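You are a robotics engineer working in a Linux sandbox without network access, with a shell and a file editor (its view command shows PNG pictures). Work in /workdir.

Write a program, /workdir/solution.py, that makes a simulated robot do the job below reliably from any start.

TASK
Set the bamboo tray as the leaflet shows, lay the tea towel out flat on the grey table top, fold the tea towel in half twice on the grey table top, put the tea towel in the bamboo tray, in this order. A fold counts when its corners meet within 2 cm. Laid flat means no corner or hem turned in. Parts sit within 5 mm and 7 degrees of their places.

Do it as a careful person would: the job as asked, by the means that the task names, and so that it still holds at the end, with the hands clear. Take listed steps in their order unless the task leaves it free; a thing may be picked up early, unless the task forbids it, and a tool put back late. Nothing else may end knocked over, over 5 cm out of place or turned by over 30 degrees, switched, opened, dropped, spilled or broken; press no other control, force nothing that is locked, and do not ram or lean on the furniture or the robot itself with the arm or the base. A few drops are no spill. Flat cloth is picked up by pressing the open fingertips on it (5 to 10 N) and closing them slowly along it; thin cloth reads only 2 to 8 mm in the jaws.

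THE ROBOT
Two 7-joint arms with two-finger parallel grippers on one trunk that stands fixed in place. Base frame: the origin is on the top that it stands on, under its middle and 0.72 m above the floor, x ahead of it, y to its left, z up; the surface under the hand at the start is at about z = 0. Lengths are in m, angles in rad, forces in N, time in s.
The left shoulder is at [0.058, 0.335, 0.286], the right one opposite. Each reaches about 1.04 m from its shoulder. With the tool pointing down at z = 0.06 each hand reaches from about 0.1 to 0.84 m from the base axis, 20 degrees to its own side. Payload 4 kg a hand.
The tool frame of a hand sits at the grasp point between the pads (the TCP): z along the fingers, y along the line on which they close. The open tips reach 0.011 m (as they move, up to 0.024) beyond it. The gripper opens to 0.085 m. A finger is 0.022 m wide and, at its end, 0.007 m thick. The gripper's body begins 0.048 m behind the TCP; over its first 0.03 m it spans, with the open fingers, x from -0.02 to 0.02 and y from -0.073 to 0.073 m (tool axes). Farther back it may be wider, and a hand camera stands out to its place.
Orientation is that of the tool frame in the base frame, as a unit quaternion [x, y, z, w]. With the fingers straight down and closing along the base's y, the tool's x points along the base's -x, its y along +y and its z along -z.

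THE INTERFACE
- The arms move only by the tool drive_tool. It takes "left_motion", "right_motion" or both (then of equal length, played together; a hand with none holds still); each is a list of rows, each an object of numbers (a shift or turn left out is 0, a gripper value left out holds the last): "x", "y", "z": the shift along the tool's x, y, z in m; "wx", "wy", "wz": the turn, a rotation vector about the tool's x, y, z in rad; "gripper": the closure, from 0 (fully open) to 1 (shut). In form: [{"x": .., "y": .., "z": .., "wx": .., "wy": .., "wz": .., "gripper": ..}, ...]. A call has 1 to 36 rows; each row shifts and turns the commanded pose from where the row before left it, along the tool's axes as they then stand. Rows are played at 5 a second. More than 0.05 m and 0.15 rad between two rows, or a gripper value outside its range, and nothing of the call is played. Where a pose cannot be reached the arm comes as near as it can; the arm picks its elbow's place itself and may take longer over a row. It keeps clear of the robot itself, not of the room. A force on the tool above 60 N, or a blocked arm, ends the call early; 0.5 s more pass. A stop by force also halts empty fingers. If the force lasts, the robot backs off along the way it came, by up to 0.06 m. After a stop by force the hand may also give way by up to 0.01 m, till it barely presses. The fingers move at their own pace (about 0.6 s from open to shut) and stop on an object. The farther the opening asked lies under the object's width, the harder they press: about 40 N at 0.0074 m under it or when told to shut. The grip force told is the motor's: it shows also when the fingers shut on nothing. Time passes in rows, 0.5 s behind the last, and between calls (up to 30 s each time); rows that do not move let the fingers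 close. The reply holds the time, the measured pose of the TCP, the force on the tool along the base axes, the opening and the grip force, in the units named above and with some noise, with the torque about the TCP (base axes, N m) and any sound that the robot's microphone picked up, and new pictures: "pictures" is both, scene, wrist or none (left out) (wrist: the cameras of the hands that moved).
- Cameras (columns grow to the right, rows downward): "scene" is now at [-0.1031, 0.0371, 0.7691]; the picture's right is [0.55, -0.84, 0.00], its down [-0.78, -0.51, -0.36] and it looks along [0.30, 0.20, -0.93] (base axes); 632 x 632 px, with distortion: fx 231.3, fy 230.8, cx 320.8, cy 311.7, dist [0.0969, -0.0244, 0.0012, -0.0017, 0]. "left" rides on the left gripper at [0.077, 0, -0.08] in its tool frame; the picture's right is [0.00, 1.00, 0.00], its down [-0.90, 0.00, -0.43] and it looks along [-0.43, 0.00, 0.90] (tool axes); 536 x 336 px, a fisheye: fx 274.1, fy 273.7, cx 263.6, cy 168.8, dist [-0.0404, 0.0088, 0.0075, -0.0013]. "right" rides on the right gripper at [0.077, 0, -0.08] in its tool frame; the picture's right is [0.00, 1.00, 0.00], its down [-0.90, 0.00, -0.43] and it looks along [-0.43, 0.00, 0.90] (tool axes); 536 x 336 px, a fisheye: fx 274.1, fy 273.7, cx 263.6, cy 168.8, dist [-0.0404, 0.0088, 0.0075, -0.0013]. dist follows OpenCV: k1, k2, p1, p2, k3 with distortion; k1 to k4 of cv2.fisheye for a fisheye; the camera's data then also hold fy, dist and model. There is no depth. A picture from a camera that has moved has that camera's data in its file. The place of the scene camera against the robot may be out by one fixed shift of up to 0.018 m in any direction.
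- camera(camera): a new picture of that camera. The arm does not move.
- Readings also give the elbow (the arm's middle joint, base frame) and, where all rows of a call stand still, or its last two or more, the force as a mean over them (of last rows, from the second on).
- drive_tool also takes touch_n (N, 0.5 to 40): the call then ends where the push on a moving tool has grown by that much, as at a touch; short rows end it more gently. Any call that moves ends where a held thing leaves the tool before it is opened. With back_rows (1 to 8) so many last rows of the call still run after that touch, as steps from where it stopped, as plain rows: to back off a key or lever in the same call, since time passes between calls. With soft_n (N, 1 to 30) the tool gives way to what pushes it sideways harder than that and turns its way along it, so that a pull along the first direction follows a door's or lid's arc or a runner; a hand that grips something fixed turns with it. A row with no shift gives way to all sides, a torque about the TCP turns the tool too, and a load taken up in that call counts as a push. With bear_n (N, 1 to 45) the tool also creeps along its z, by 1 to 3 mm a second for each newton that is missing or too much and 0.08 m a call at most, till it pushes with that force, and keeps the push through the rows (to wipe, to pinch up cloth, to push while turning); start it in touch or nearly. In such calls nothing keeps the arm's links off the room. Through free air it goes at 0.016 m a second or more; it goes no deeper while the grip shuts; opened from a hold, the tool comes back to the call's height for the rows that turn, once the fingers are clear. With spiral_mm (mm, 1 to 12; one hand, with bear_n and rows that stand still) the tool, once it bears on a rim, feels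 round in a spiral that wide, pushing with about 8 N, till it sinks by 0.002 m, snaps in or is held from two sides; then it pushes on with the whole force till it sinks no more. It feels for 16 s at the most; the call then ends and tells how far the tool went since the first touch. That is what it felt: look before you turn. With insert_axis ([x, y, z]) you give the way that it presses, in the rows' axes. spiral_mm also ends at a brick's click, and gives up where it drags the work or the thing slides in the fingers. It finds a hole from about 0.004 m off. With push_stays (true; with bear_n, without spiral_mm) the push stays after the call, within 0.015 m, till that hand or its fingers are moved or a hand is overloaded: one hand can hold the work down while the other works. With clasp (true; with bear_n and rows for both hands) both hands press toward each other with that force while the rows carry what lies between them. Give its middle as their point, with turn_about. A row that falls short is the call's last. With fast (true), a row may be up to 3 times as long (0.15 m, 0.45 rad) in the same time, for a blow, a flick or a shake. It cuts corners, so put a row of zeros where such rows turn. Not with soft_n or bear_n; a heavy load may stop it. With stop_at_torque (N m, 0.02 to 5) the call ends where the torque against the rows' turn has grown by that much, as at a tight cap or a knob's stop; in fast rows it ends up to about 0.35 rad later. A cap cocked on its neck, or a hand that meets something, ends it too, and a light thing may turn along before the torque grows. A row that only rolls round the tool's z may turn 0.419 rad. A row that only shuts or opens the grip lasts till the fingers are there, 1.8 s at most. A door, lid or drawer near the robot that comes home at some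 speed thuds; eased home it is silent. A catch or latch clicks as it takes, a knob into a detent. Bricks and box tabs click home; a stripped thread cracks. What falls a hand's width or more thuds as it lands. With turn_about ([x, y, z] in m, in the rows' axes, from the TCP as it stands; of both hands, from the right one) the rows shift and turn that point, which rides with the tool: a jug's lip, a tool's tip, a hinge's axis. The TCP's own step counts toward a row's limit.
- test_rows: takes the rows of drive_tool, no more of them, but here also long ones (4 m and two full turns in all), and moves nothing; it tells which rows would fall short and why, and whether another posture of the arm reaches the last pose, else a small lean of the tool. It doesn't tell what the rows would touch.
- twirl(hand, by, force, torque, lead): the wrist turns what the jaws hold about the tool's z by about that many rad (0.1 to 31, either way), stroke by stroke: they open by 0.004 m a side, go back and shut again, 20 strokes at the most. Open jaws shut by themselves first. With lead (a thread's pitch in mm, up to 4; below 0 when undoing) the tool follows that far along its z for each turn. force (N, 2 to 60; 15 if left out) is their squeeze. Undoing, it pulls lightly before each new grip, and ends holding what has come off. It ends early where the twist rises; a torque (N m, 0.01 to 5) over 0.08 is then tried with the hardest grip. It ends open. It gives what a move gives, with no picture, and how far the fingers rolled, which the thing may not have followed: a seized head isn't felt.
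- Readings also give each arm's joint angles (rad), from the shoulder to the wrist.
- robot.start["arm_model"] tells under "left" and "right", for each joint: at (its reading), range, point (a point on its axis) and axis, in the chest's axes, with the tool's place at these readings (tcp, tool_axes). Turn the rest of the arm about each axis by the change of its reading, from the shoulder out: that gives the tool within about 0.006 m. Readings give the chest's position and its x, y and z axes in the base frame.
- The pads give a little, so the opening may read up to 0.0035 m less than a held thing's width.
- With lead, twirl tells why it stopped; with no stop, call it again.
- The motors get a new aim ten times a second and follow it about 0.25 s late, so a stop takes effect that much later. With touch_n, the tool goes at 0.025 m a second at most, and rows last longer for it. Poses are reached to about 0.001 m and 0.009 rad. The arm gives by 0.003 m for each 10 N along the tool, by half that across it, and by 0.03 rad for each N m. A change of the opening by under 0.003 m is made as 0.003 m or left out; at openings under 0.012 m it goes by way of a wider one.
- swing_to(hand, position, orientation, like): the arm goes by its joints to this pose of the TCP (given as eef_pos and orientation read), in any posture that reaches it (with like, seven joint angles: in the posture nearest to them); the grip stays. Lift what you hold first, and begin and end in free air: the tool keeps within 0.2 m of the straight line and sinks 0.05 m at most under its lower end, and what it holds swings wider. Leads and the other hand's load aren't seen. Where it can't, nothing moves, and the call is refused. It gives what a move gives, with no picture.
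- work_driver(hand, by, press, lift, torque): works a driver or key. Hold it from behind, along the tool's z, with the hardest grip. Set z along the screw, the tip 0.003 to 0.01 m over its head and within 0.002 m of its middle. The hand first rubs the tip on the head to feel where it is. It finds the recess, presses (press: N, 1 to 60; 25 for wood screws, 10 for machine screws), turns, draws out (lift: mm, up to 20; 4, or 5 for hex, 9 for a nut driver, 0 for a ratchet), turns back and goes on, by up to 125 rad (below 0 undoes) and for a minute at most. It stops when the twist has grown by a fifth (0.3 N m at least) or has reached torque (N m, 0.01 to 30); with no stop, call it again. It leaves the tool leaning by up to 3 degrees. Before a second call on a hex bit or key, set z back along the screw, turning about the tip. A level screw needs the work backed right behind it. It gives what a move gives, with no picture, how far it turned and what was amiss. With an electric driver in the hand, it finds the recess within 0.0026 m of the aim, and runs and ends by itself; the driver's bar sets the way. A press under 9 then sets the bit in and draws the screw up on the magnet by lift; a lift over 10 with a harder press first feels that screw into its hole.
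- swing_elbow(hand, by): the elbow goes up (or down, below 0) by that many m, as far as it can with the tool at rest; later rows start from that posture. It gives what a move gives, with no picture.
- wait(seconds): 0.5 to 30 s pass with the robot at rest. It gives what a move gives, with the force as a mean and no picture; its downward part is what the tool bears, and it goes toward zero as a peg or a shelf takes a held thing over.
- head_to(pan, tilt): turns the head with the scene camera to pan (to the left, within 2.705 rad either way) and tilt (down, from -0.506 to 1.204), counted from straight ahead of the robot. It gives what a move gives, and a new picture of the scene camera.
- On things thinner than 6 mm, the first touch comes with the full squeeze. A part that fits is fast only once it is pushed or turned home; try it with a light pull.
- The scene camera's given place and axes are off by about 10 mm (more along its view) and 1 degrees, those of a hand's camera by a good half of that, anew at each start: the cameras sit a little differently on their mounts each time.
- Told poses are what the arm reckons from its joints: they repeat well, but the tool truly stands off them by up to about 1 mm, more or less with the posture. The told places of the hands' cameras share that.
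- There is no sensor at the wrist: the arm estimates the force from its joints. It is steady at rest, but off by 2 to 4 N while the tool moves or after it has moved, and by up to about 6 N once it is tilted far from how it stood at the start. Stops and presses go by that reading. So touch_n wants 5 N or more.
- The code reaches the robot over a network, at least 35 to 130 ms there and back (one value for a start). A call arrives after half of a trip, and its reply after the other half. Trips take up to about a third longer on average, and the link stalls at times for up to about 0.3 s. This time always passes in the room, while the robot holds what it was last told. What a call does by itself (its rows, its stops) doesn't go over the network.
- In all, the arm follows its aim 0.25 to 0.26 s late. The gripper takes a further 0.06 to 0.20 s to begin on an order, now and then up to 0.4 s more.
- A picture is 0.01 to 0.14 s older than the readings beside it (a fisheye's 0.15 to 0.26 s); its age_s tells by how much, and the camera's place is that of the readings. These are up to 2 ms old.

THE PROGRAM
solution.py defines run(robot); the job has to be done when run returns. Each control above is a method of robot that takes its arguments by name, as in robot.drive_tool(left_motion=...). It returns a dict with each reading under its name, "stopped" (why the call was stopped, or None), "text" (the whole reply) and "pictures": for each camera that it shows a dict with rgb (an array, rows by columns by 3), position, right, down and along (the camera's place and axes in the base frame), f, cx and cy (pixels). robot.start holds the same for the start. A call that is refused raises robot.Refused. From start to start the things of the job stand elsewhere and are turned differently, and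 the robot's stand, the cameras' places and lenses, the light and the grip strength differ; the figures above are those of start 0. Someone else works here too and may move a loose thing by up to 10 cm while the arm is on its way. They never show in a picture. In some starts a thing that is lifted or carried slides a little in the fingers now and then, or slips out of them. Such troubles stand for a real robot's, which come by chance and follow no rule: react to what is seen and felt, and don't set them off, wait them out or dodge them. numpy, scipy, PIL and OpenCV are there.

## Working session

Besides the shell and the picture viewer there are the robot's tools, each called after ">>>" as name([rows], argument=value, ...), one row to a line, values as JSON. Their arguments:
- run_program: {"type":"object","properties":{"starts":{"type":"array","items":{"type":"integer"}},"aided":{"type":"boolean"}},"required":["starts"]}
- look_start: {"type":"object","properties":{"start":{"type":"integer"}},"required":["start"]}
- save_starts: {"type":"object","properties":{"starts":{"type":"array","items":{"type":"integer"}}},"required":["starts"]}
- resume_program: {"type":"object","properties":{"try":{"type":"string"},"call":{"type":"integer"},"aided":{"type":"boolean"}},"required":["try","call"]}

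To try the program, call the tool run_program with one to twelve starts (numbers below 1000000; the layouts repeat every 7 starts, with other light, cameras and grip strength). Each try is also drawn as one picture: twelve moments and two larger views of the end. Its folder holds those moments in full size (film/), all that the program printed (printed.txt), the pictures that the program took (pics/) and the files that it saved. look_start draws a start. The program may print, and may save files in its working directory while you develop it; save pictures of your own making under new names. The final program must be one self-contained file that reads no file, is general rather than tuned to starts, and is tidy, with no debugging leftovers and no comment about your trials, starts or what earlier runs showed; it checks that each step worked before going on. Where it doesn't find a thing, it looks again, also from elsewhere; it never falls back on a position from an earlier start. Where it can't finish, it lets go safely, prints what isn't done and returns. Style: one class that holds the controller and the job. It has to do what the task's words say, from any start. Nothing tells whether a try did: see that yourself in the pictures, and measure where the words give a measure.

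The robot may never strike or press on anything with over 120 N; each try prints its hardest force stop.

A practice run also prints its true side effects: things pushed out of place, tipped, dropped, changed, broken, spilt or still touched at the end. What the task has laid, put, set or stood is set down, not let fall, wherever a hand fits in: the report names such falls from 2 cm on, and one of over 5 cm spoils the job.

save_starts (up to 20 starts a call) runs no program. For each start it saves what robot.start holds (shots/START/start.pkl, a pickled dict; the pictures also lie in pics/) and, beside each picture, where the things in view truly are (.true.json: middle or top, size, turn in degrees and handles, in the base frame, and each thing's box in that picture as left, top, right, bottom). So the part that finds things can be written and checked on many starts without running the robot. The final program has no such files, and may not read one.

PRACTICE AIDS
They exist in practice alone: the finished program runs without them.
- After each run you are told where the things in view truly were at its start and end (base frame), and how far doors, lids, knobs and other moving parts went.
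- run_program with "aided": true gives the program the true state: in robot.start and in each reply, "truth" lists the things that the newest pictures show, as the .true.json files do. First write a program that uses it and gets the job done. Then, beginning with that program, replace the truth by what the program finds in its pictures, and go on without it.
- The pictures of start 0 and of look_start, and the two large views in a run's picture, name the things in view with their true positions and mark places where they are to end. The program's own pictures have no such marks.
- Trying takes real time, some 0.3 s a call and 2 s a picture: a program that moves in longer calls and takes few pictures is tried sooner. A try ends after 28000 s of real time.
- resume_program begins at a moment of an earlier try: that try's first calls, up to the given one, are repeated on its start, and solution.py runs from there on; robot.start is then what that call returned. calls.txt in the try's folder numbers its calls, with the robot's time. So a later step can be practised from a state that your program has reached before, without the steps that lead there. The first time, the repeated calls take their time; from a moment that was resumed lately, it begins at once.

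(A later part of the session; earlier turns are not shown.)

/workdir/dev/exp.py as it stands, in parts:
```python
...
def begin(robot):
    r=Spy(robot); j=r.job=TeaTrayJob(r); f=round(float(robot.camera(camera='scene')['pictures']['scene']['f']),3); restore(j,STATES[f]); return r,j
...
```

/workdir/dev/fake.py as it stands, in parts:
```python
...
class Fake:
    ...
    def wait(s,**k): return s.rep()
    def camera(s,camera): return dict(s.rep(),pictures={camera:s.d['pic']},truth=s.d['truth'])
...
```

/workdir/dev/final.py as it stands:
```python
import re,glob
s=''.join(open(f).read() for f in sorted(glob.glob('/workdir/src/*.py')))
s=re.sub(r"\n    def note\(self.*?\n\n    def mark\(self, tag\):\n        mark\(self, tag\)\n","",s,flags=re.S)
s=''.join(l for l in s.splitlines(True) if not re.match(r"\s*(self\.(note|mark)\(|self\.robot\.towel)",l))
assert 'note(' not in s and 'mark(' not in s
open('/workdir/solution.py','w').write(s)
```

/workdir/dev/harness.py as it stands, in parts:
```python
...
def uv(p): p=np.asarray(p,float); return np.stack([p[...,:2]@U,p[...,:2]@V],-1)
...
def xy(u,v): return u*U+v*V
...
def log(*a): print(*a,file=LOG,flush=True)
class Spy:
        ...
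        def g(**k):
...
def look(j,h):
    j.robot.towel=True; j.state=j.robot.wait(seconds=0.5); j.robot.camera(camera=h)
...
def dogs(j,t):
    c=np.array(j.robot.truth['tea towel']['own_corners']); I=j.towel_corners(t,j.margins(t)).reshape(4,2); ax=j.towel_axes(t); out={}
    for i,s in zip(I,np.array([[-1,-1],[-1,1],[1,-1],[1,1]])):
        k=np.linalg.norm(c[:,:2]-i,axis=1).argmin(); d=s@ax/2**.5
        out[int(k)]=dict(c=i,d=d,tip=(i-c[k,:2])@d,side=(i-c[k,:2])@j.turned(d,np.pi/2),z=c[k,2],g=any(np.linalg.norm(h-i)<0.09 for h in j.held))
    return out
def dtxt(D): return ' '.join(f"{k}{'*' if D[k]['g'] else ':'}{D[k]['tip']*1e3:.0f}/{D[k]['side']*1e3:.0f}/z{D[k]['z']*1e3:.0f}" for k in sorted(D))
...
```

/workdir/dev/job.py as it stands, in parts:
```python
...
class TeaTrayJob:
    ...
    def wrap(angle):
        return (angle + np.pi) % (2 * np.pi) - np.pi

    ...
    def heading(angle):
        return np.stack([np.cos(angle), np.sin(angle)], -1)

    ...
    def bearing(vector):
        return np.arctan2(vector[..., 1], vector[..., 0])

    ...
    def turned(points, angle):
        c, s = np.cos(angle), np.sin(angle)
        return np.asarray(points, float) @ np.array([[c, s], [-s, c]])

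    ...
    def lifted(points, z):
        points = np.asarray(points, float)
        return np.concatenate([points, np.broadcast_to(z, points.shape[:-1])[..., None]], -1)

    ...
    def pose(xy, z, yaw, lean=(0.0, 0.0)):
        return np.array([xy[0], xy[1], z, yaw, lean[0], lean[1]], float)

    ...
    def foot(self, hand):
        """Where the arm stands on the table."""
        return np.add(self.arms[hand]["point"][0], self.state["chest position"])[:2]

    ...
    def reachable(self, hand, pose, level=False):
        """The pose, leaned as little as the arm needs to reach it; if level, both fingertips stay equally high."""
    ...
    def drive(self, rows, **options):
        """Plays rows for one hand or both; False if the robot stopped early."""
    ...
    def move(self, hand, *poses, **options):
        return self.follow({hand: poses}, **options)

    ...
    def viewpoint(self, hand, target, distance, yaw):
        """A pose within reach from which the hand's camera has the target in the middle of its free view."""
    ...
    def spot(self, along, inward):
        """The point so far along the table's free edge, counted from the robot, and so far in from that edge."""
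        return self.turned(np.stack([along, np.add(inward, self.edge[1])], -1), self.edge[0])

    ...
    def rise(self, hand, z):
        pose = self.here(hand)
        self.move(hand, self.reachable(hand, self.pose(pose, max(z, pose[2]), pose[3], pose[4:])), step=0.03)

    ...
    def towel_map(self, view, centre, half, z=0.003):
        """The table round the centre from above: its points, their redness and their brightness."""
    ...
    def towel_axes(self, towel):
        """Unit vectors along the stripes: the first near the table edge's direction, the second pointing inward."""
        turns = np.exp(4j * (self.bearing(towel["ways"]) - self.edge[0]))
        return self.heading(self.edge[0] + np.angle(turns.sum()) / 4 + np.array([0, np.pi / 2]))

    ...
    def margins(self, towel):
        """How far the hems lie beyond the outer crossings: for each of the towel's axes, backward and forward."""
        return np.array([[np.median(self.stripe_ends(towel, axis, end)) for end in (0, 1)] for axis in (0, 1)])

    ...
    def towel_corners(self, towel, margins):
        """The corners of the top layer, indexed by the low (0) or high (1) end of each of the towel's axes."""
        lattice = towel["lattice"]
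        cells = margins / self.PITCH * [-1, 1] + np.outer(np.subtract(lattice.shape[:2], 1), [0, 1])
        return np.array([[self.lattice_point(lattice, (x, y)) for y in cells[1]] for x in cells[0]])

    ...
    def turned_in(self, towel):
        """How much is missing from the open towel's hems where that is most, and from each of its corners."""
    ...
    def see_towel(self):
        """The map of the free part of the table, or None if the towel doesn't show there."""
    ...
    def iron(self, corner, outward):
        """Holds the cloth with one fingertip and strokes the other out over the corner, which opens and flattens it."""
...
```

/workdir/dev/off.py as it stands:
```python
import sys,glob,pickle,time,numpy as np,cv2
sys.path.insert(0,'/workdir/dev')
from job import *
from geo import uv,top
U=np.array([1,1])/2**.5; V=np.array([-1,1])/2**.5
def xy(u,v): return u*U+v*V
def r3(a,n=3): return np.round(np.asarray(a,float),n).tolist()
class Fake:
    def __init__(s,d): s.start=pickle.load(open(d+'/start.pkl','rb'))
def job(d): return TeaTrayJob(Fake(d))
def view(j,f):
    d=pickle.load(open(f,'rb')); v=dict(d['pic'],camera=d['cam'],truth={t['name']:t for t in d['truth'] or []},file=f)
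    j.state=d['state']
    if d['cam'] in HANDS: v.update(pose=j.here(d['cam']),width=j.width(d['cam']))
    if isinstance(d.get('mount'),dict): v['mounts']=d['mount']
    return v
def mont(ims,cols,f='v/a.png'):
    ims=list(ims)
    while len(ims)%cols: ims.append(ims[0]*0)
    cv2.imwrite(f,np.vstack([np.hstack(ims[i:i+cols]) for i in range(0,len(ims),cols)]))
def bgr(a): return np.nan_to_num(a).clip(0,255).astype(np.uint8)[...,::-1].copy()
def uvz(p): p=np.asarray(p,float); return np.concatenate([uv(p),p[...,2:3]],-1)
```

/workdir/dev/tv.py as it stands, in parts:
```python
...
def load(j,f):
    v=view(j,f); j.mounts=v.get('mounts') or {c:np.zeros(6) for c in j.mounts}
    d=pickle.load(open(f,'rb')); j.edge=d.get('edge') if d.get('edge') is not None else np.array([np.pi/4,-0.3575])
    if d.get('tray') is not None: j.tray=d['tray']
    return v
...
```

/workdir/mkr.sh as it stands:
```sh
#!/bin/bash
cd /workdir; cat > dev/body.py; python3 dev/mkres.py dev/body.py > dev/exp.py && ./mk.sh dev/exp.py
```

View /workdir/v/a.png

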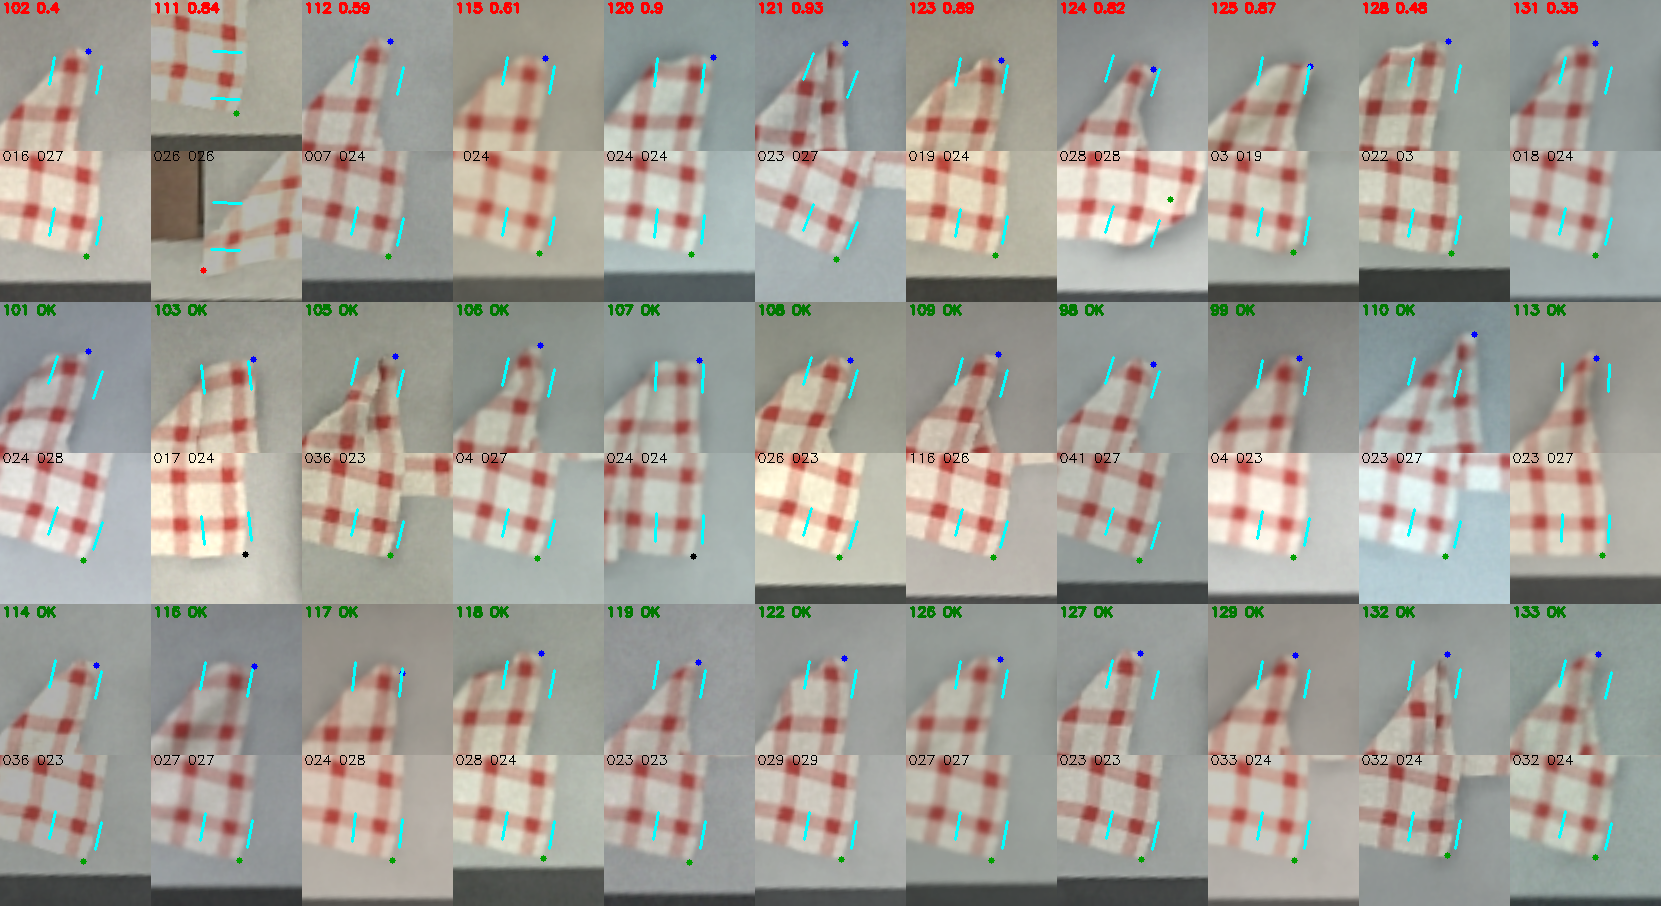

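```bash
cd /workdir; cat > dev/t26.py <<'EOF'
# every lay-out that ended open: the grips before, and the corners after
import sys,re; sys.path.insert(0,'/workdir/dev')
from tv import *
cells=[]
for R in sorted(sum((glob.glob(f'/workdir/runs/{b}_*') for b in sys.argv[2:]),[])):
    L=open(R+'/log.txt').read().split('\n')
    ev=[l for l in L if re.match(r'NOTE (X (shut|open|iron)|grips|span|draw)',l)]
    for i in range(len(ev)-3):
        if ev[i].startswith('NOTE X') and ev[i+1].startswith('NOTE grips') and ev[i+2].startswith('NOTE span') and ev[i+3].startswith('NOTE X open'):
            n=int(ev[i].split()[3]); g=[float(x) for x in re.findall(r'-?\d+\.\d+',ev[i+1])]; out=ev[i+3].split()
            if g[4]<0.27: continue
            j=job(R); j.note=lambda *a:None
            v=load(j,glob.glob(R+f'/p{n:04d}_*.pkl')[0]); c=np.array(v['truth']['tea towel']['own_corners'])
            # the pinch as it was made
            w=[l for l in L if re.match(r'\d+ drive',l) and n<int(l.split()[0])<n+8 and 'bear_n' in l][0]
            P=[xy(*[float(x) for x in m]) for m in re.findall(r'[lr]\[(-?[\d.]+), (-?[\d.]+),',w)]; ws=re.findall(r' w(0\.\d+)',w)
            d=j.heading(j.bearing(P[0]-P[1])); txt=''
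            for p,h,sg,wd in zip(P,'LR',(1,-1),ws):
                k=np.linalg.norm(c[:,:2]-p,axis=1).argmin(); nn=j.turned(d,-np.pi/2); nn*=np.sign(nn@(p-c[:,:2].mean(0)))
                o=[x for x in out[4:8] if x[0]==str(k)][0]
                txt+=f" | {h}{k} along {(c[k,:2]-p)@d*sg*1e3:3.0f} in {(c[k,:2]-p)@nn*1e3:3.0f} z{c[k,2]*1e3:2.0f} w{wd[3:]:3s} -> {o:14s}"
            print(R[-3:],n,'g%3.0f %3.0f s%3.0f'%(g[3],g[4]*1e3,float(ev[i+2].split()[2])*1e3),txt)
EOF
python3 dev/t26.py 11 057 058 062 066 | sort -k3,4
```

```text
121 339 g  0 316 s325  | L3 along  16 in  17 z 1 w03  -> 3*16/2/z17     | R0 along  20 in  18 z 1 w084 -> 0*2/-5/z18    
t90 249 g  0 316 s330  | L3 along  10 in  12 z 4 w029 -> 3*1/-4/z9      | R0 along  20 in  16 z 1 w032 -> 0*-3/-1/z8    
t97 261 g  0 312 s316  | L2 along  20 in  18 z 1 w032 -> 2*1/1/z1       | R1 along  25 in  13 z 8 w027 -> 1*-0/3/z7     
102 361 g  1 315 s319  | L2 along  22 in  16 z 5 w023 -> 2*5/5/z16      | R1 along  22 in  20 z 2 w027 -> 1*16/-13/z21  
123 266 g  1 312 s313  | L2 along  23 in   8 z 1 w024 -> 2*5/4/z16      | R1 along  21 in  15 z 1 w024 -> 1*9/-4/z16    
t90 278 g  1 327 s330  | L2 along  14 in  13 z 3 w024 -> 2*7/7/z17      | R1 along  21 in  13 z 1 w029 -> 1*9/-4/z17    
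t95 266 g  1 318 s324  | L2 along  14 in  14 z 6 w024 -> 2*2/2/z10      | R1 along  24 in  13 z 1 w024 -> 1*9/-4/z17    
121 306 g  2 302 s316  | L2 along  19 in  10 z 1 w019 -> 2*2/4/z7       | R1 along  16 in  15 z 1 w087 -> 1*16/3/z10    
t94 262 g  2 323 s325  | L3 along  10 in  15 z 1 w023 -> 3*10/4/z16     | R0 along  23 in  16 z 1 w029 -> 0*-3/-3/z6    
121 289 g  3 310 s310  | L3 along  18 in  14 z 3 w027 -> 3*23/4/z18     | R0 along  17 in  15 z 3 w046 -> 0*-4/-3/z8    
t94 291 g  3 323 s326  | L2 along  13 in  16 z 8 w023 -> 2*5/4/z16      | R1 along  24 in  19 z 1 w023 -> 1*7/-2/z15    
112 301 g  4 313 s316  | L2 along  23 in  15 z 8 w02  -> 2*4/2/z9       | R1 along  22 in   9 z15 w065 -> 1*3/0/z10     
125 249 g  4 311 s317  | L3 along  17 in  14 z 3 w027 -> 3*17/-2/z9     | R0 along  26 in  20 z 1 w027 -> 0*6/-13/z18   
128 422 g  4 309 s312  | L0 along  23 in  41 z 1 w022 -> 0*-3/3/z1      | R3 along  21 in  16 z 1 w022 -> 3*5/-1/z13    
t86 315 g  4 312 s319  | L2 along  24 in  10 z13 w027 -> 2*1/3/z7       | R1 along  21 in   9 z 9 w032 -> 1*3/1/z9      
117 250 g  6 310 s314  | L3 along  19 in  16 z 2 w088 -> 3*19/4/z19     | R0 along  22 in  19 z 3 w032 -> 0*0/-2/z7     
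120 289 g  6 315 s311  | L3 along  18 in  16 z 4 w027 -> 3*14/-3/z8     | R0 along  24 in  15 z 4 w024 -> 0*4/-4/z13    
123 249 g  6 312 s308  | L3 along  18 in  14 z 3 w031 -> 3*17/4/z20     | R0 along  26 in  19 z 1 w024 -> 0*2/-6/z14    
t88 417 g  6 304 s306  | L1 along  24 in  16 z 3 w079 -> 1*14/-4/z11    | R2 along  19 in  18 z 4 w116 -> 2*6/8/z3      
107 450 g  8 289 s298  | L2 along  10 in -15 z54 w036 -> 2*9/1/z20      | R1 along  16 in  10 z 6 w02  -> 1*4/4/z3      
t95 357 g -0 315 s318  | L3 along  16 in  16 z 1 w032 -> 3*20/-1/z16    | R0 along  23 in  16 z 1 w032 -> 0*-2/-5/z10   
105 515 g -1 311 s327  | L1 along  22 in  14 z 7 w027 -> 1*-2/-3/z2     | R2 along  -5 in  11 z26 w027 -> 2*23/9/z1     
124 266 g -1 305 s319  | L2 along  22 in  11 z 1 w025 -> 2*5/5/z15      | R1 along  21 in  16 z 1 w028 -> 1*29/-6/z15   
t90 307 g -1 316 s324  | L2 along  23 in  12 z17 w019 -> 2*4/3/z13      | R1 along  24 in   8 z14 w032 -> 1*2/2/z11     
t95 299 g -1 321 s323  | L3 along  11 in  12 z 1 w029 -> 3*16/-3/z9     | R0 along  23 in  18 z 1 w032 -> 0*-1/-6/z12   
125 266 g -2 308 s317  | L2 along  23 in  15 z10 w03  -> 2*5/4/z14      | R1 along  24 in  12 z 1 w023 -> 1*13/-9/z19   
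t90 337 g -2 322 s320  | L3 along  12 in  15 z 3 w024 -> 3*13/-1/z18    | R0 along  22 in  18 z 1 w032 -> 0*-1/-2/z9    
t95 328 g -2 326 s328  | L2 along  15 in  11 z 2 w024 -> 2*1/1/z11      | R1 along  22 in  16 z 1 w024 -> 1*9/-5/z17    
103 641 g -3 312 s330  | L1 along  22 in  13 z 1 w019 -> 1*3/-2/z12     | R2 along  17 in  13 z17 w019 -> 2*3/1/z3      
t96 296 g -3 316 s320  | L0 along  24 in  13 z 1 w022 -> 0*4/9/z18      | R3 along  16 in  19 z 1 w022 -> 3*13/-4/z16   
124 249 g -4 282 s287  | L3 along  19 in  14 z 3 w077 -> 3*27/3/z18     | R0 along  54 in  20 z 7 w031 -> 0*8/-6/z26    
t91 309 g -6 326 s330  | L2 along  10 in  12 z 1 w024 -> 2*4/3/z15      | R1 along  21 in  14 z 1 w024 -> 1*20/-9/z17   
109 399 g -8 309 s321  | L1 along  22 in  22 z 1 w026 -> 1*-1/-1/z1     | R2 along  20 in  16 z 1 w023 -> 2*4/3/z1      
102 575 g -9 289 s292  | L3 along  22 in  13 z 1 w023 -> 3*2/0/z14      | R0 along  47 in  18 z16 w023 -> 0*1/-3/z19    
105 426 g 10 287 s314  | L3 along  24 in  16 z 1 w027 -> 3*1/-1/z1      | R0 along  28 in  24 z 3 w023 -> 0*1/-3/z1     
t88 383 g 10 312 s315  | L1 along  21 in  11 z 9 w023 -> 1*-2/-2/z1     | R2 along  18 in   9 z 9 w026 -> 2*9/5/z16     
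115 387 g 12 274 s317  | L2 along  19 in  14 z 9 w027 -> 2*2/5/z14      | R1 along  11 in  18 z 1 w016 -> 1*20/-1/z13   
109 610 g 19 273 s284  | L2 along  16 in  13 z 1 w023 -> 2*7/9/z18      | R1 along  36 in  -4 z 1 w112 -> 1*6/2/z11     
101 232 g 72 305 s312  | L2 along  23 in   3 z 4 w088 -> 2*6/1/z15      | R1 along  23 in  13 z 1 w028 -> 1*6/-4/z16    
108 232 g 74 314 s322  | L2 along  18 in  12 z 1 w026 -> 2*4/4/z13      | R1 along  21 in  13 z 1 w023 -> 1*7/-2/z15    
t98 252 g 74 315 s321  | L2 along  15 in  12 z 1 w041 -> 2*6/5/z15      | R1 along  23 in  12 z 1 w027 -> 1*7/-3/z14    
105 232 g 75 293 s315  | L2 along  21 in   8 z10 w036 -> 2*-2/1/z1      | R1 along  19 in  14 z 7 w023 -> 1*8/9/z1      
109 232 g 75 310 s318  | L2 along  23 in   9 z 5 w116 -> 2*5/5/z12      | R1 along  20 in  15 z 1 w026 -> 1*8/-1/z13    
110 251 g 76 277 s285  | L2 along  41 in  22 z 8 w023 -> 2*2/1/z6       | R1 along  21 in  13 z 1 w027 -> 1*5/-2/z14    
133 232 g 76 313 s316  | L2 along  22 in   5 z12 w036 -> 2*1/11/z6      | R1 along  19 in  12 z 1 w024 -> 1*9/-6/z16    
t89 287 g 76 308 s314  | L2 along  23 in   5 z 1 w024 -> 2*2/0/z1       | R1 along  22 in  12 z 1 w027 -> 1*5/-2/z12    
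t92 232 g 76 300 s310  | L2 along  29 in   3 z 1 w028 -> 2*-1/2/z5      | R1 along  21 in  13 z 1 w024 -> 1*7/-2/z13    
t97 232 g 76 311 s313  | L2 along  22 in   3 z 1 w023 -> 2*2/-1/z1      | R1 along  22 in  10 z 1 w023 -> 1*3/-2/z13    
106 233 g 77 301 s314  | L2 along  27 in   5 z 1 w048 -> 2*6/7/z14      | R1 along  22 in  12 z 1 w027 -> 1*3/-3/z12    
114 233 g 77 316 s321  | L2 along  16 in  14 z 1 w036 -> 2*15/9/z17     | R1 along  24 in  11 z 1 w023 -> 1*7/-4/z15    
127 233 g 77 310 s311  | L2 along  22 in   1 z 3 w056 -> 2*6/2/z13      | R1 along  22 in  11 z 1 w023 -> 1*6/-4/z16    
t86 286 g 78 311 s315  | L2 along  16 in  14 z 3 w027 -> 2*6/11/z16     | R1 along  25 in  14 z 1 w027 -> 1*6/-2/z12    
t98 412 g 78 300 s329  | L1 along  16 in  17 z 1 w032 -> 1*4/-6/z1      | R2 along  13 in  11 z17 w027 -> 2*8/1/z1      
104 240 g 79 294 s313  | L2 along  25 in  15 z12 w027 -> 2*4/0/z4       | R1 along  20 in  14 z 5 w023 -> 1*5/-0/z14    
118 232 g 79 309 s322  | L2 along  22 in   6 z 1 w028 -> 2*8/9/z18      | R1 along  20 in  14 z 1 w024 -> 1*9/-3/z15    
119 232 g 79 312 s322  | L2 along  16 in  11 z10 w023 -> 2*6/4/z12      | R1 along  24 in  12 z 1 w023 -> 1*7/-3/z15    
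126 233 g 79 313 s322  | L2 along  19 in  11 z 5 w027 -> 2*11/11/z19    | R1 along  22 in  12 z 1 w023 -> 1*5/-4/z13    
129 290 g 79 306 s304  | L2 along  21 in   5 z 5 w072 -> 2*13/21/z15    | R1 along  22 in  13 z 1 w024 -> 1*7/-4/z15    
122 233 g 80 314 s317  | L2 along  20 in   9 z 1 w029 -> 2*5/4/z14      | R1 along  23 in  11 z 1 w029 -> 1*4/-4/z14    
132 300 g 80 302 s318  | L2 along  21 in   7 z 6 w032 -> 2*2/3/z9       | R1 along  18 in  13 z 8 w024 -> 1*6/7/z1      
t87 232 g 80 306 s305  | L2 along  25 in   3 z10 w022 -> 2*0/3/z8       | R1 along  22 in  14 z 1 w03  -> 1*7/-3/z16    
t88 233 g 80 313 s313  | L2 along  23 in   7 z11 w026 -> 2*0/1/z1       | R1 along  21 in  13 z 1 w026 -> 1*3/-3/z14    
116 234 g 81 320 s328  | L2 along  14 in  20 z 2 w039 -> 2*3/3/z13      | R1 along  22 in  13 z 1 w027 -> 1*6/-2/z13    
t99 234 g 81 313 s318  | L2 along  17 in  10 z 2 w04  -> 2*9/4/z18      | R1 along  22 in   9 z 1 w026 -> 1*1/-1/z8     
t91 263 g 82 304 s309  | L2 along  18 in  20 z 1 w024 -> 2*8/2/z15      | R1 along  23 in  13 z 1 w024 -> 1*6/-4/z16    
117 233 g 83 320 s336  | L2 along   7 in  19 z10 w024 -> 2*11/15/z21    | R1 along  22 in  14 z 1 w028 -> 1*9/-2/z14    
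t90 232 g 83 311 s328  | L2 along   8 in  13 z12 w029 -> 2*8/9/z18      | R1 along  19 in  12 z 1 w029 -> 1*8/-3/z15    
t94 233 g 85 313 s322  | L2 along  18 in  15 z13 w023 -> 2*5/4/z8       | R1 along  23 in  12 z 2 w023 -> 1*4/-2/z13    
t95 417 g 86 311 s327  | L3 along  13 in   9 z12 w065 -> 3*9/-2/z9      | R0 along  24 in  18 z 8 w079 -> 0*-3/1/z7     
101 432 g 88 309 s311  | L0 along  20 in  13 z14 w028 -> 0*2/3/z9       | R3 along  20 in  10 z11 w032 -> 3*11/-6/z10   
111 266 g 88 311 s318  | L2 along  17 in  20 z12 w023 -> 2*2/3/z13      | R1 along  23 in  14 z 1 w023 -> 1*8/-3/z15    
103 612 g 89 309 s320  | L0 along  23 in  18 z 5 w024 -> 0*-3/8/z4      | R3 along   3 in   7 z 8 w043 -> 3*26/2/z4     
113 232 g 89 308 s321  | L2 along  15 in   9 z22 w023 -> 2*10/5/z18     | R1 along  21 in  13 z 1 w027 -> 1*4/-1/z14    
104 479 g 90 308 s316  | L3 along  24 in  16 z 1 w027 -> 3*-0/1/z1      | R0 along  23 in  17 z 2 w027 -> 0*0/-1/z1     
102 328 g 91 314 s315  | L3 along  22 in  17 z 1 w027 -> 3*12/7/z16     | R0 along  23 in  14 z 2 w027 -> 0*8/-16/z18   
128 405 g 91 302 s306  | L1 along  31 in   8 z 3 w03  -> 1*9/11/z20     | R2 along  20 in  17 z 4 w03  -> 2*4/1/z11     
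131 313 g 91 306 s312  | L2 along  19 in  14 z13 w024 -> 2*7/3/z17      | R1 along  24 in  13 z 1 w024 -> 1*5/-6/z15    
t93 297 g 91 311 s318  | L3 along  21 in  13 z 1 w028 -> 3*0/-0/z1      | R0 along  23 in  18 z 1 w028 -> 0*0/-1/z1     
108 493 g 92 308 s324  | L1 along  24 in  16 z 1 w02  -> 1*1/-3/z9      | R2 along  22 in  14 z 1 w023 -> 2*7/-1/z16    
109 537 g 92 308 s310  | L3 along  18 in  19 z15 w026 -> 3*5/3/z16      | R0 along  22 in  13 z 8 w023 -> 0*-0/-6/z10   
103 249 g 93 308 s318  | L2 along  20 in  18 z 1 w024 -> 2*1/1/z6       | R1 along  21 in  16 z 1 w024 -> 1*8/-3/z17    
107 249 g 95 303 s314  | L2 along  18 in  18 z 7 w032 -> 2*5/7/z17      | R1 along  22 in  14 z 1 w028 -> 1*9/5/z6      
t96 267 g 95 316 s336  | L1 along  21 in  21 z 3 w019 -> 1*0/-2/z8      | R2 along  14 in  19 z 2 w022 -> 2*5/1/z10     
102 282 g 98 293 s302  | L0 along  41 in  18 z11 w023 -> 0*16/26/z1     | R3 along  21 in  17 z 1 w023 -> 3*7/4/z1      
t98 576 g-16 310 s315  | L2 along  21 in  10 z 2 w024 -> 2*8/7/z18      | R1 along  23 in  15 z 1 w032 -> 1*20/3/z20    
109 382 g-22 300 s311  | L1 along  22 in  11 z11 w026 -> 1*-4/-3/z1     | R2 along  15 in  22 z 5 w023 -> 2*4/4/z1      
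```

```bash
cd /workdir; cat dev/mkres.py dev/resumes.txt mk.sh; cat dev/body.py | tail -12; grep -n "^29[5-9]\|^30[01]" runs/066_start124/calls.txt | cut -c1-150; sed -n 1,3p runs/066_start124/calls.txt | cut -c1-200; grep -E "^(283|299|315) " runs/066_start124/log.txt | cut -c1-100; tail -3 runs/066_start124/calls.txt | cut -c1-200
```

```text
# mkres.py body.py: experiment that restores the state of whichever known run it is resumed in
import sys,glob,pickle,numpy as np
S={}
for R in sorted(glob.glob('/workdir/runs/*_start*')):
    if R.split('/')[-1] not in open('/workdir/dev/resumes.txt').read().split(): continue
    fs=sorted(glob.glob(R+'/p0*.pkl')); d=pickle.load(open(fs[-1],'rb'))
    sc=[f for f in fs if 'scene' in f][0]; key=round(float(pickle.load(open(sc,'rb'))['pic']['f']),3)
    S[key]=dict(mount={k:np.round(v,5).tolist() for k,v in d['mount'].items()},edge=None if d['edge'] is None else np.round(d['edge'],5).tolist(),tray=np.round(d['tray'],5).tolist())
print('STATES=',S)
print('''def begin(robot):
    r=Spy(robot); j=r.job=TeaTrayJob(r); f=round(float(robot.camera(camera='scene')['pictures']['scene']['f']),3); restore(j,STATES[f]); return r,j''')
print(open(sys.argv[1]).read())
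062_start118 062_start121 062_start115 062_start120 062_start117 062_start113
#!/bin/bash
# mk.sh [experiment.py]: builds solution.py from src (with the dev harness if an experiment is given)
cd /workdir
cat src/[0-8]*.py > dev/job.py
if [ -n "$1" ]; then cat dev/job.py dev/harness.py "$1" > solution.py; else python3 dev/final.py; fi
python3 -m py_compile solution.py && date
        return {hand: [self.reachable(hand, self.pose(tips[hand] + ahead * forward, 0.035 + more, pose[3]), level=True)] for hand, pose in starts.items()}
    self.set_opening(hands, 0.03, rows=3)
    self.follow(at(0,more), step=0.01)
    if press:
        self.follow(at(ahead,more), step=0.01); pic(j,'COMB')
        self.follow(at(ahead), step=0.01)
        self.drive({hand: [{}] * 6 for hand in hands}, bear_n=8); pic(j,'PRESS')
    self.follow(at(ahead, 0.05), step=0.02); pic(j,'UP')
def rest(j,M=np.array([[0.014,0.026],[0.026,0.014]])):
    s=j.see_towel(); rep(j,'FOLD1'); j.fold_crosswise(s,M); p=j.see_towel(); rep(j,'FOLD2'); print(*[l for l in open('log.txt') if 'REP' in l])
def run(robot):
    r,j=begin(robot); f1(j,0.0,0.018,False); rest(j)
295:295 579.7 s drive_tool
296:296 580.9 s drive_tool
297:297 583.8 s drive_tool
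298:298 584.8 s wait
299:299 584.9 s camera
300:300 593.5 s drive_tool
301:301 594.8 s drive_tool
1 1.1 s wait
2 1.1 s camera
3 6.1 s drive_tool
283 camera right towel [[0.121, -0.281, 0.001], [0.147, -0.031, 0.015], [0.486, -0.008, 0.015], [0.4
299 camera right towel [[0.122, -0.277, 0.001], [0.138, -0.013, 0.023], [0.487, -0.002, 0.011], [0.4
315 camera right towel [[0.279, -0.346, 0.006], [0.295, -0.342, 0.025], [0.279, 0.006, 0.013], [0.28
401 791.8 s wait
402 791.9 s camera
403 794.1 s drive_tool
```

```bash
cd /workdir; echo "066_start124 066_start122 066_start123 066_start125 066_start128 066_start131" >> dev/resumes.txt; cat > dev/ir.py <<'EOF'
def cs(j,tag,I):
    j.robot.camera(camera='scene'); t=j.robot.truth.get('tea towel')
    if not t: print(tag,'unseen'); return
    c=np.array(t['own_corners']); out=[]
    for i,d in I:
        k=np.linalg.norm(c[:,:2]-i,axis=1).argmin(); out.append(f"{k}:{(i-c[k,:2])@d*1e3:.0f}/{(i-c[k,:2])@j.turned(d,np.pi/2)*1e3:.0f}/z{c[k,2]*1e3:.0f}")
    print(tag,round(j.state['time_s']),*out)
def corners(j):
    t=j.towel_map(j.look('right'),j.spot(0.31,0.2),0.34); P=j.towel_corners(t,j.margins(t))
    return [(P[e],(2*np.array(e)-1)@j.towel_axes(t)/2**.5) for e in np.ndindex(2,2)]
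def close_view(j,p,d):
    yaw=j.bearing(d); reach=j.bearing(p-j.foot('right'))
    j.rise('right',0.1); j.move('right',j.viewpoint('right',j.lifted(p,0),0.12,reach+j.wrap(2*(yaw-reach))/2),opening=0.085); j.look('right')
EOF
(cat dev/ir.py; cat <<'EOF'
def run(robot):
    r,j=begin(robot); I=corners(j); cs(j,'start',I)
    for k in range(3):
        j.iron(*I[1]); cs(j,'iron1',I)
    for k in range(2):
        j.iron(*I[3]); cs(j,'iron2',I)
    for p,d in (I[3],I[1]):
        yaw=j.bearing(p-j.foot('right')); q=p-0.013*d
        j.move('right',j.reachable('right',j.pose(q,0.08,yaw)),j.reachable('right',j.pose(q,0.036,yaw),level=True),opening=0.0)
        j.drive({'right':[{}]*8},bear_n=10,push_stays=True); cs(j,'pressed',I); j.state=r.wait(seconds=20); j.rise('right',0.08); cs(j,'held20',I)
    for p,d in I: close_view(j,p,d)
    cs(j,'end',I)
EOF
) | ./mkr.sh
```

```text
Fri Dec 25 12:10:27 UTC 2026
```

>>> resume_program(try="066_start124", call=283, aided=true)

```text
start 124: the program ran to its end; ended at 670 s after 58 calls; force stops 0; side effects: none; picture: runs/067_start124/film.png
truly, at the start (base frame, m): brewing cup middle [0.388, 0.118, 0.037], turned 35.0 degrees; steel infuser middle [0.258, 0.025, 0.032], turned 35.0 degrees; china lid middle [0.379, 0.01, 0.021], turned 35.0 degrees; tasting bowl middle [0.306, -0.042, 0.027], turned 35.0 degrees; sample jar middle [0.446, 0.054, 0.032], turned 35.0 degrees; sand timer middle [0.32, 0.075, 0.042], turned 35.0 degrees; tea towel middle [0.588, 0.655, 0.017], its own corners [[0.648, 0.542, 0.001], [0.746, 0.611, 0.001], [0.558, 0.821, 0.001], [0.446, 0.727, 0.001]], 43% lying open; grey table top top [0.235, 0.289, 0.0], turned -135.0 degrees; bamboo tray top [0.589, 0.309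, 0.006], turned 45.0 degrees; short parts board middle [0.346, 0.039, 0.003], turned 35.0 degrees; tasting leaflet middle [0.223, 0.575, 0.133], turned 53.0 degrees; bamboo tray middle [0.56, 0.338, 0.012], turned 45.0 degrees
truly, at the end (base frame, m): brewing cup middle [0.412, 0.354, 0.037], turned 64.0 degrees; steel infuser middle [0.412, 0.353, 0.052], turned 84.0 degrees; china lid middle [0.413, 0.353, 0.086], turned 65.0 degrees; tasting bowl middle [0.469, 0.41, 0.027], turned 64.0 degrees; sample jar middle [0.517, 0.458, 0.032], turned 64.0 degrees; sand timer middle [0.555, 0.495, 0.042], turned 64.0 degrees; tea towel middle [0.304, 0.127, 0.001], its own corners [[0.272, -0.104, 0.001], [0.097, 0.095, 0.022], [0.338, 0.35, 0.009], [0.515, 0.144, 0.001]], 100% lying open; grey table top top [0.235, 0.289, 0.0], turned -135.0 degrees; bamboo tray top [0.589, 0.309, 0.006], turned 45.0 degrees; bamboo tray middle [0.56, 0.338, 0.012], turned 45.0 degrees; tasting leaflet middle [0.223, 0.575, 0.133], turned 53.0 degrees
start 550 0:-2/1/z1 1:30/-6/z15 3:10/4/z1 2:4/4/z15
iron1 561 0:-2/10/z1 1:6/-0/z22 3:12/4/z1 2:5/0/z14
iron1 570 0:-2/12/z1 1:5/-1/z23 3:14/5/z1 2:5/-1/z14
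iron1 578 0:-2/17/z1 1:-1/-0/z23 3:18/7/z1 2:6/-4/z14
iron2 589 0:3/15/z1 1:0/4/z22 3:18/-0/z1 2:-3/-7/z10
iron2 597 0:6/13/z1 1:0/6/z22 3:18/-6/z1 2:-7/-9/z9
pressed 603 0:7/13/z1 1:0/6/z22 3:18/-6/z1 2:-10/-9/z1
held20 624 0:7/13/z1 1:0/6/z22 3:18/-6/z1 2:-7/-8/z9
pressed 630 0:7/13/z1 1:-7/7/z16 3:18/-6/z1 2:-7/-8/z9
held20 651 0:7/13/z1 1:0/7/z22 3:18/-6/z1 2:-7/-8/z9
end 670 0:7/13/z1 1:0/7/z22 3:18/-6/z1 2:-7/-8/z9
```

```bash
cd /workdir; ls runs/067_start124/pics | grep right.png; python3 -c "
from PIL import Image
import glob
ims=[Image.open(f) for f in sorted(glob.glob('runs/067_start124/pics/*_right.png'))[-4:]]
W,H=ims[0].size
o=Image.new('RGB',(W*2,H*2))
for i,m in enumerate(ims): o.paste(m,((i%2)*W,(i//2)*H))
o.resize((W*3,H*3),Image.LANCZOS).save('v/a.png')"; grep -E "^[0-9]+ drive" runs/067_start124/log.txt | head -12 | cut -c1-200
```

```text
328_right.png
331_right.png
373_right.png
377_right.png
381_right.png
385_right.png
4 drive_tool t554/9  r[0.1788, -0.0558, 0.031] w0.0295 F[-0.3, 0.5, -0.5] q[1.0, 0.8, -0.5, 1.9, 0.6, 0.7, -0.3] 
5 drive_tool t556/13 {'bear_n': 6} r[0.1793, -0.0564, 0.0248] w0.0301 F[0.2, -1.6, 6.4] q[1.0, 0.8, -0.5, 1.9, 0.6, 0.6, -0.4] 
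6 drive_tool t560/23 {'bear_n': 6} r[0.161, -0.0364, 0.0129] w0.0837 F[2.5, -0.9, 5.4] q[1.1, 0.8, -0.5, 1.9, 0.7, 0.6, -0.4] 
7 drive_tool t561/25  r[0.1594, -0.0362, 0.0769] w0.0853 F[-0.6, 0.1, -1.6] q[1.0, 0.7, -0.6, 1.9, 0.6, 0.7, -0.3] 
9 drive_tool t563/28  r[0.1795, -0.056, 0.0306] w0.0295 F[1.3, 0.6, -1.4] q[1.0, 0.8, -0.5, 1.9, 0.6, 0.6, -0.3] 
10 drive_tool t565/33 {'bear_n': 6} r[0.1797, -0.0555, 0.0248] w0.0301 F[-0.5, -0.7, 5.5] q[1.0, 0.8, -0.5, 1.9, 0.6, 0.6, -0.3] 
11 drive_tool t568/43 {'bear_n': 6} r[0.1602, -0.0369, 0.0119] w0.0856 F[0.4, -0.3, 4.2] q[1.1, 0.8, -0.5, 1.9, 0.6, 0.6, -0.4] 
12 drive_tool t570/46  r[0.1597, -0.0366, 0.0791] w0.0853 F[0.2, 0.7, -0.7] q[1.0, 0.7, -0.6, 1.9, 0.5, 0.7, -0.3] 
14 drive_tool t571/49  r[0.1787, -0.0558, 0.0302] w0.0307 F[-0.3, 1.0, -0.1] q[1.0, 0.8, -0.5, 1.9, 0.6, 0.6, -0.3] 
15 drive_tool t573/53 {'bear_n': 6} r[0.1792, -0.0556, 0.0247] w0.0307 F[-0.3, -1.3, 5.6] q[1.0, 0.8, -0.5, 1.9, 0.6, 0.6, -0.3] 
16 drive_tool t577/64 {'bear_n': 6} r[0.1604, -0.0362, 0.013] w0.0837 F[1.8, 0.1, 7.3] q[1.1, 0.8, -0.4, 1.9, 0.6, 0.6, -0.4] 
17 drive_tool t578/67  r[0.1592, -0.0366, 0.0775] w0.0853 F[0.7, 0.5, -2.0] q[1.0, 0.7, -0.5, 1.9, 0.5, 0.7, -0.3] 
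```

View /workdir/v/a.png

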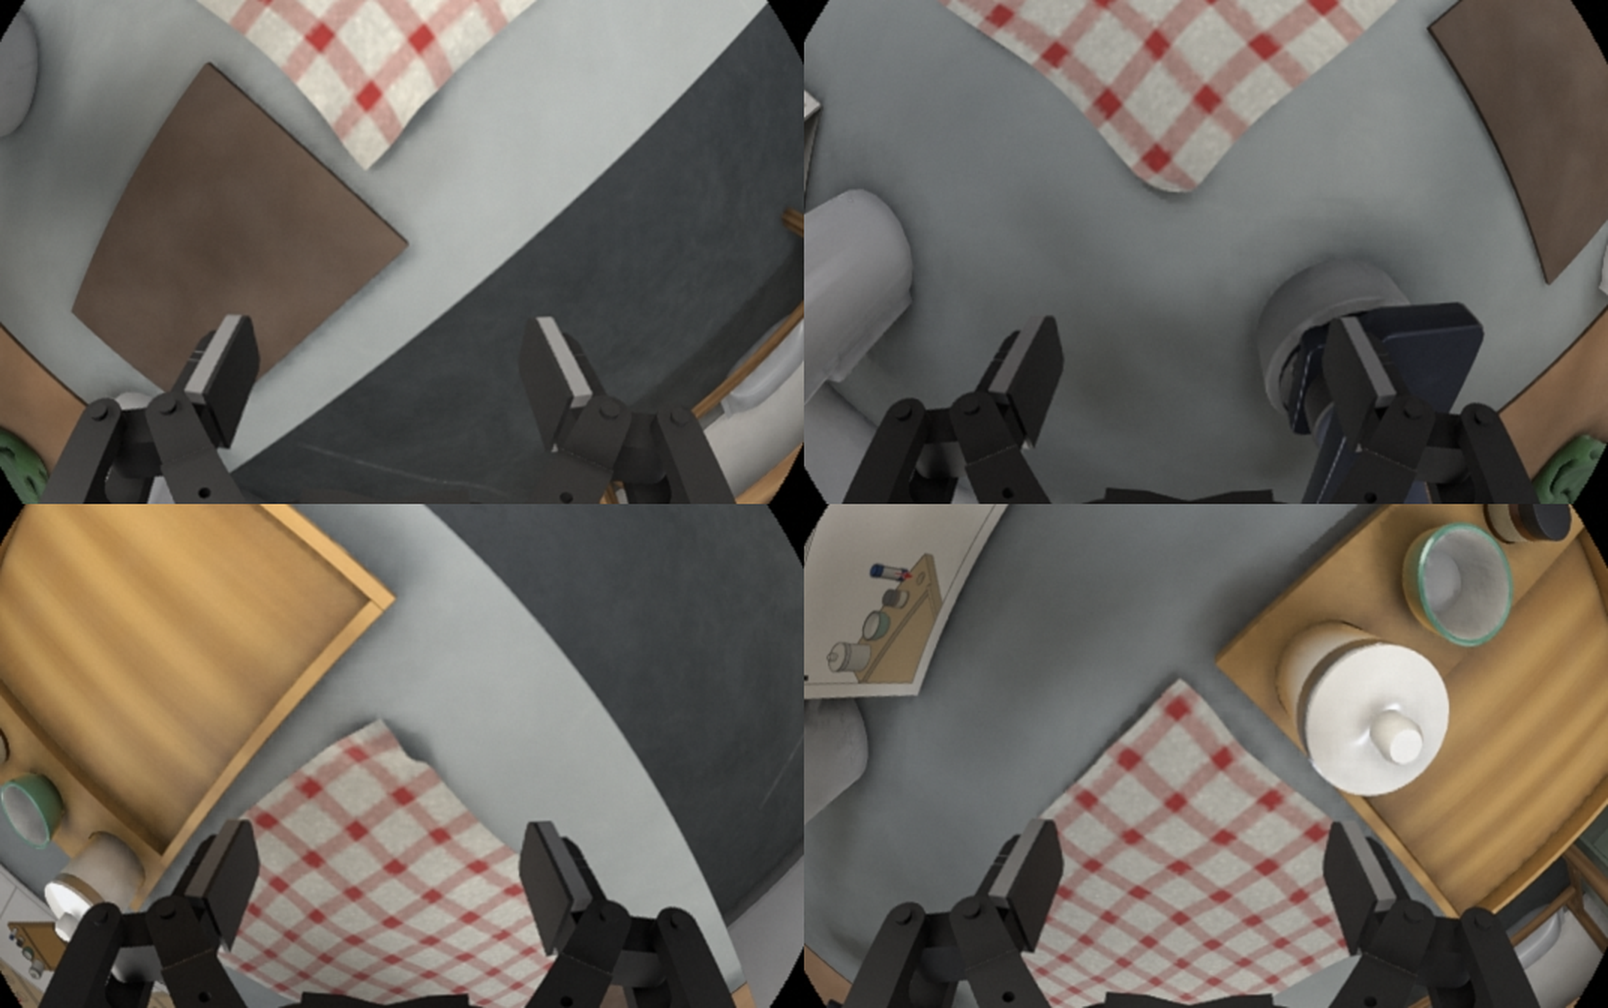

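```bash
cd /workdir; cat >> dev/ir.py <<'EOF'
def fresh(j,tag):
    t=j.see_towel(); P=j.towel_corners(t,j.margins(t)); I=[(P[e],(2*np.array(e)-1)@j.towel_axes(t)/2**.5) for e in np.ndindex(2,2)]
    h,c=j.turned_in(t); print(tag,round(j.state['time_s']),dtxt(dogs(j,t)),'seen',round(h*1e3),np.round(c.ravel()*1e3),np.round(uv(P.reshape(4,2))*1e3).tolist()); return I
EOF
(cat dev/ir.py; cat <<'EOF'
def run(robot):
    r,j=begin(robot); I=fresh(j,'start')
    for k in range(3):
        j.iron(*I[1]); I=fresh(j,'iron1')
    p,d=I[1]; yaw=j.bearing(d)+np.pi/2; yaw+=np.pi*(abs(j.wrap(yaw-j.bearing(p-j.foot('right'))))>np.pi/2)
    at=lambda s,z:j.reachable('right',j.pose(p+s*d,z,yaw),level=True)
    j.move('right',at(-0.04,0.08),at(-0.04,0.04),opening=0.0); j.move('right',at(-0.005,0.032),step=0.01)
    j.drive({'right':[{}]*6},bear_n=10); cs(j,'pressed',I); j.rise('right',0.08); I=fresh(j,'press')
EOF
) | ./mkr.sh
```

```text
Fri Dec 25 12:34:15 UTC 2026
```

>>> resume_program(try="066_start124", call=283, aided=true)

```text
start 124: the program ran to its end; ended at 610 s after 38 calls; force stops 0; side effects: none; picture: runs/068_start124/film.png
truly, at the start (base frame, m): brewing cup middle [0.388, 0.118, 0.037], turned 35.0 degrees; steel infuser middle [0.258, 0.025, 0.032], turned 35.0 degrees; china lid middle [0.379, 0.01, 0.021], turned 35.0 degrees; tasting bowl middle [0.306, -0.042, 0.027], turned 35.0 degrees; sample jar middle [0.446, 0.054, 0.032], turned 35.0 degrees; sand timer middle [0.32, 0.075, 0.042], turned 35.0 degrees; tea towel middle [0.588, 0.655, 0.017], its own corners [[0.648, 0.542, 0.001], [0.746, 0.611, 0.001], [0.558, 0.821, 0.001], [0.446, 0.727, 0.001]], 43% lying open; grey table top top [0.235, 0.289, 0.0], turned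 -135.0 degrees; bamboo tray top [0.589, 0.309, 0.006], turned 45.0 degrees; short parts board middle [0.346, 0.039, 0.003], turned 35.0 degrees; tasting leaflet middle [0.223, 0.575, 0.133], turned 53.0 degrees; bamboo tray middle [0.56, 0.338, 0.012], turned 45.0 degrees
truly, at the end (base frame, m): brewing cup middle [0.412, 0.354, 0.037], turned 64.0 degrees; steel infuser middle [0.412, 0.353, 0.052], turned 84.0 degrees; china lid middle [0.413, 0.353, 0.086], turned 65.0 degrees; tasting bowl middle [0.469, 0.41, 0.027], turned 64.0 degrees; sample jar middle [0.517, 0.458, 0.032], turned 64.0 degrees; sand timer middle [0.555, 0.495, 0.042], turned 64.0 degrees; tea towel middle [0.291, 0.119, 0.001], its own corners [[0.26, -0.109, 0.001], [0.082, 0.09, 0.023], [0.33, 0.338, 0.014], [0.502, 0.13, 0.001]], 100% lying open; grey table top top [0.235, 0.289, 0.0], turned -135.0 degrees; bamboo tray top [0.589, 0.309, 0.006], turned 45.0 degrees; bamboo tray middle [0.56, 0.338, 0.012], turned 45.0 degrees; tasting leaflet middle [0.223, 0.575, 0.133], turned 53.0 degrees
start 552 0:-2/2/z1 1:29/-6/z15 2:5/5/z15 3:10/4/z1 seen 14 [-2. 10.  9.  2.] [[124.0, -280.0], [131.0, -6.0], [474.0, -280.0], [487.0, -2.0]]
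iron1 567 0:-2/3/z1 1:18/-4/z23 2:5/5/z14 3:9/4/z1 seen 2 [ 0. 10.  8.  3.] [[120.0, -276.0], [126.0, 4.0], [473.0, -279.0], [484.0, 1.0]]
iron1 582 0:-1/1/z1 1:16/-3/z21 2:4/5/z14 3:8/3/z1 seen 3 [-2.  4.  9.  4.] [[108.0, -266.0], [117.0, 11.0], [463.0, -271.0], [474.0, 9.0]]
iron1 597 0:1/-4/z1 1:17/-4/z22 2:4/3/z14 3:10/2/z1 seen 4 [-2.  9. 10.  3.] [[104.0, -259.0], [112.0, 20.0], [455.0, -269.0], [473.0, 11.0]]
pressed 603 0:1/-4/z1 1:1/1/z0 3:10/2/z1 2:4/3/z14
press 610 0:1/-4/z1 1:18/-2/z23 2:4/3/z14 3:10/2/z1 seen 3 [-2.  4. 10.  3.] [[103.0, -259.0], [111.0, 20.0], [455.0, -269.0], [473.0, 11.0]]
```

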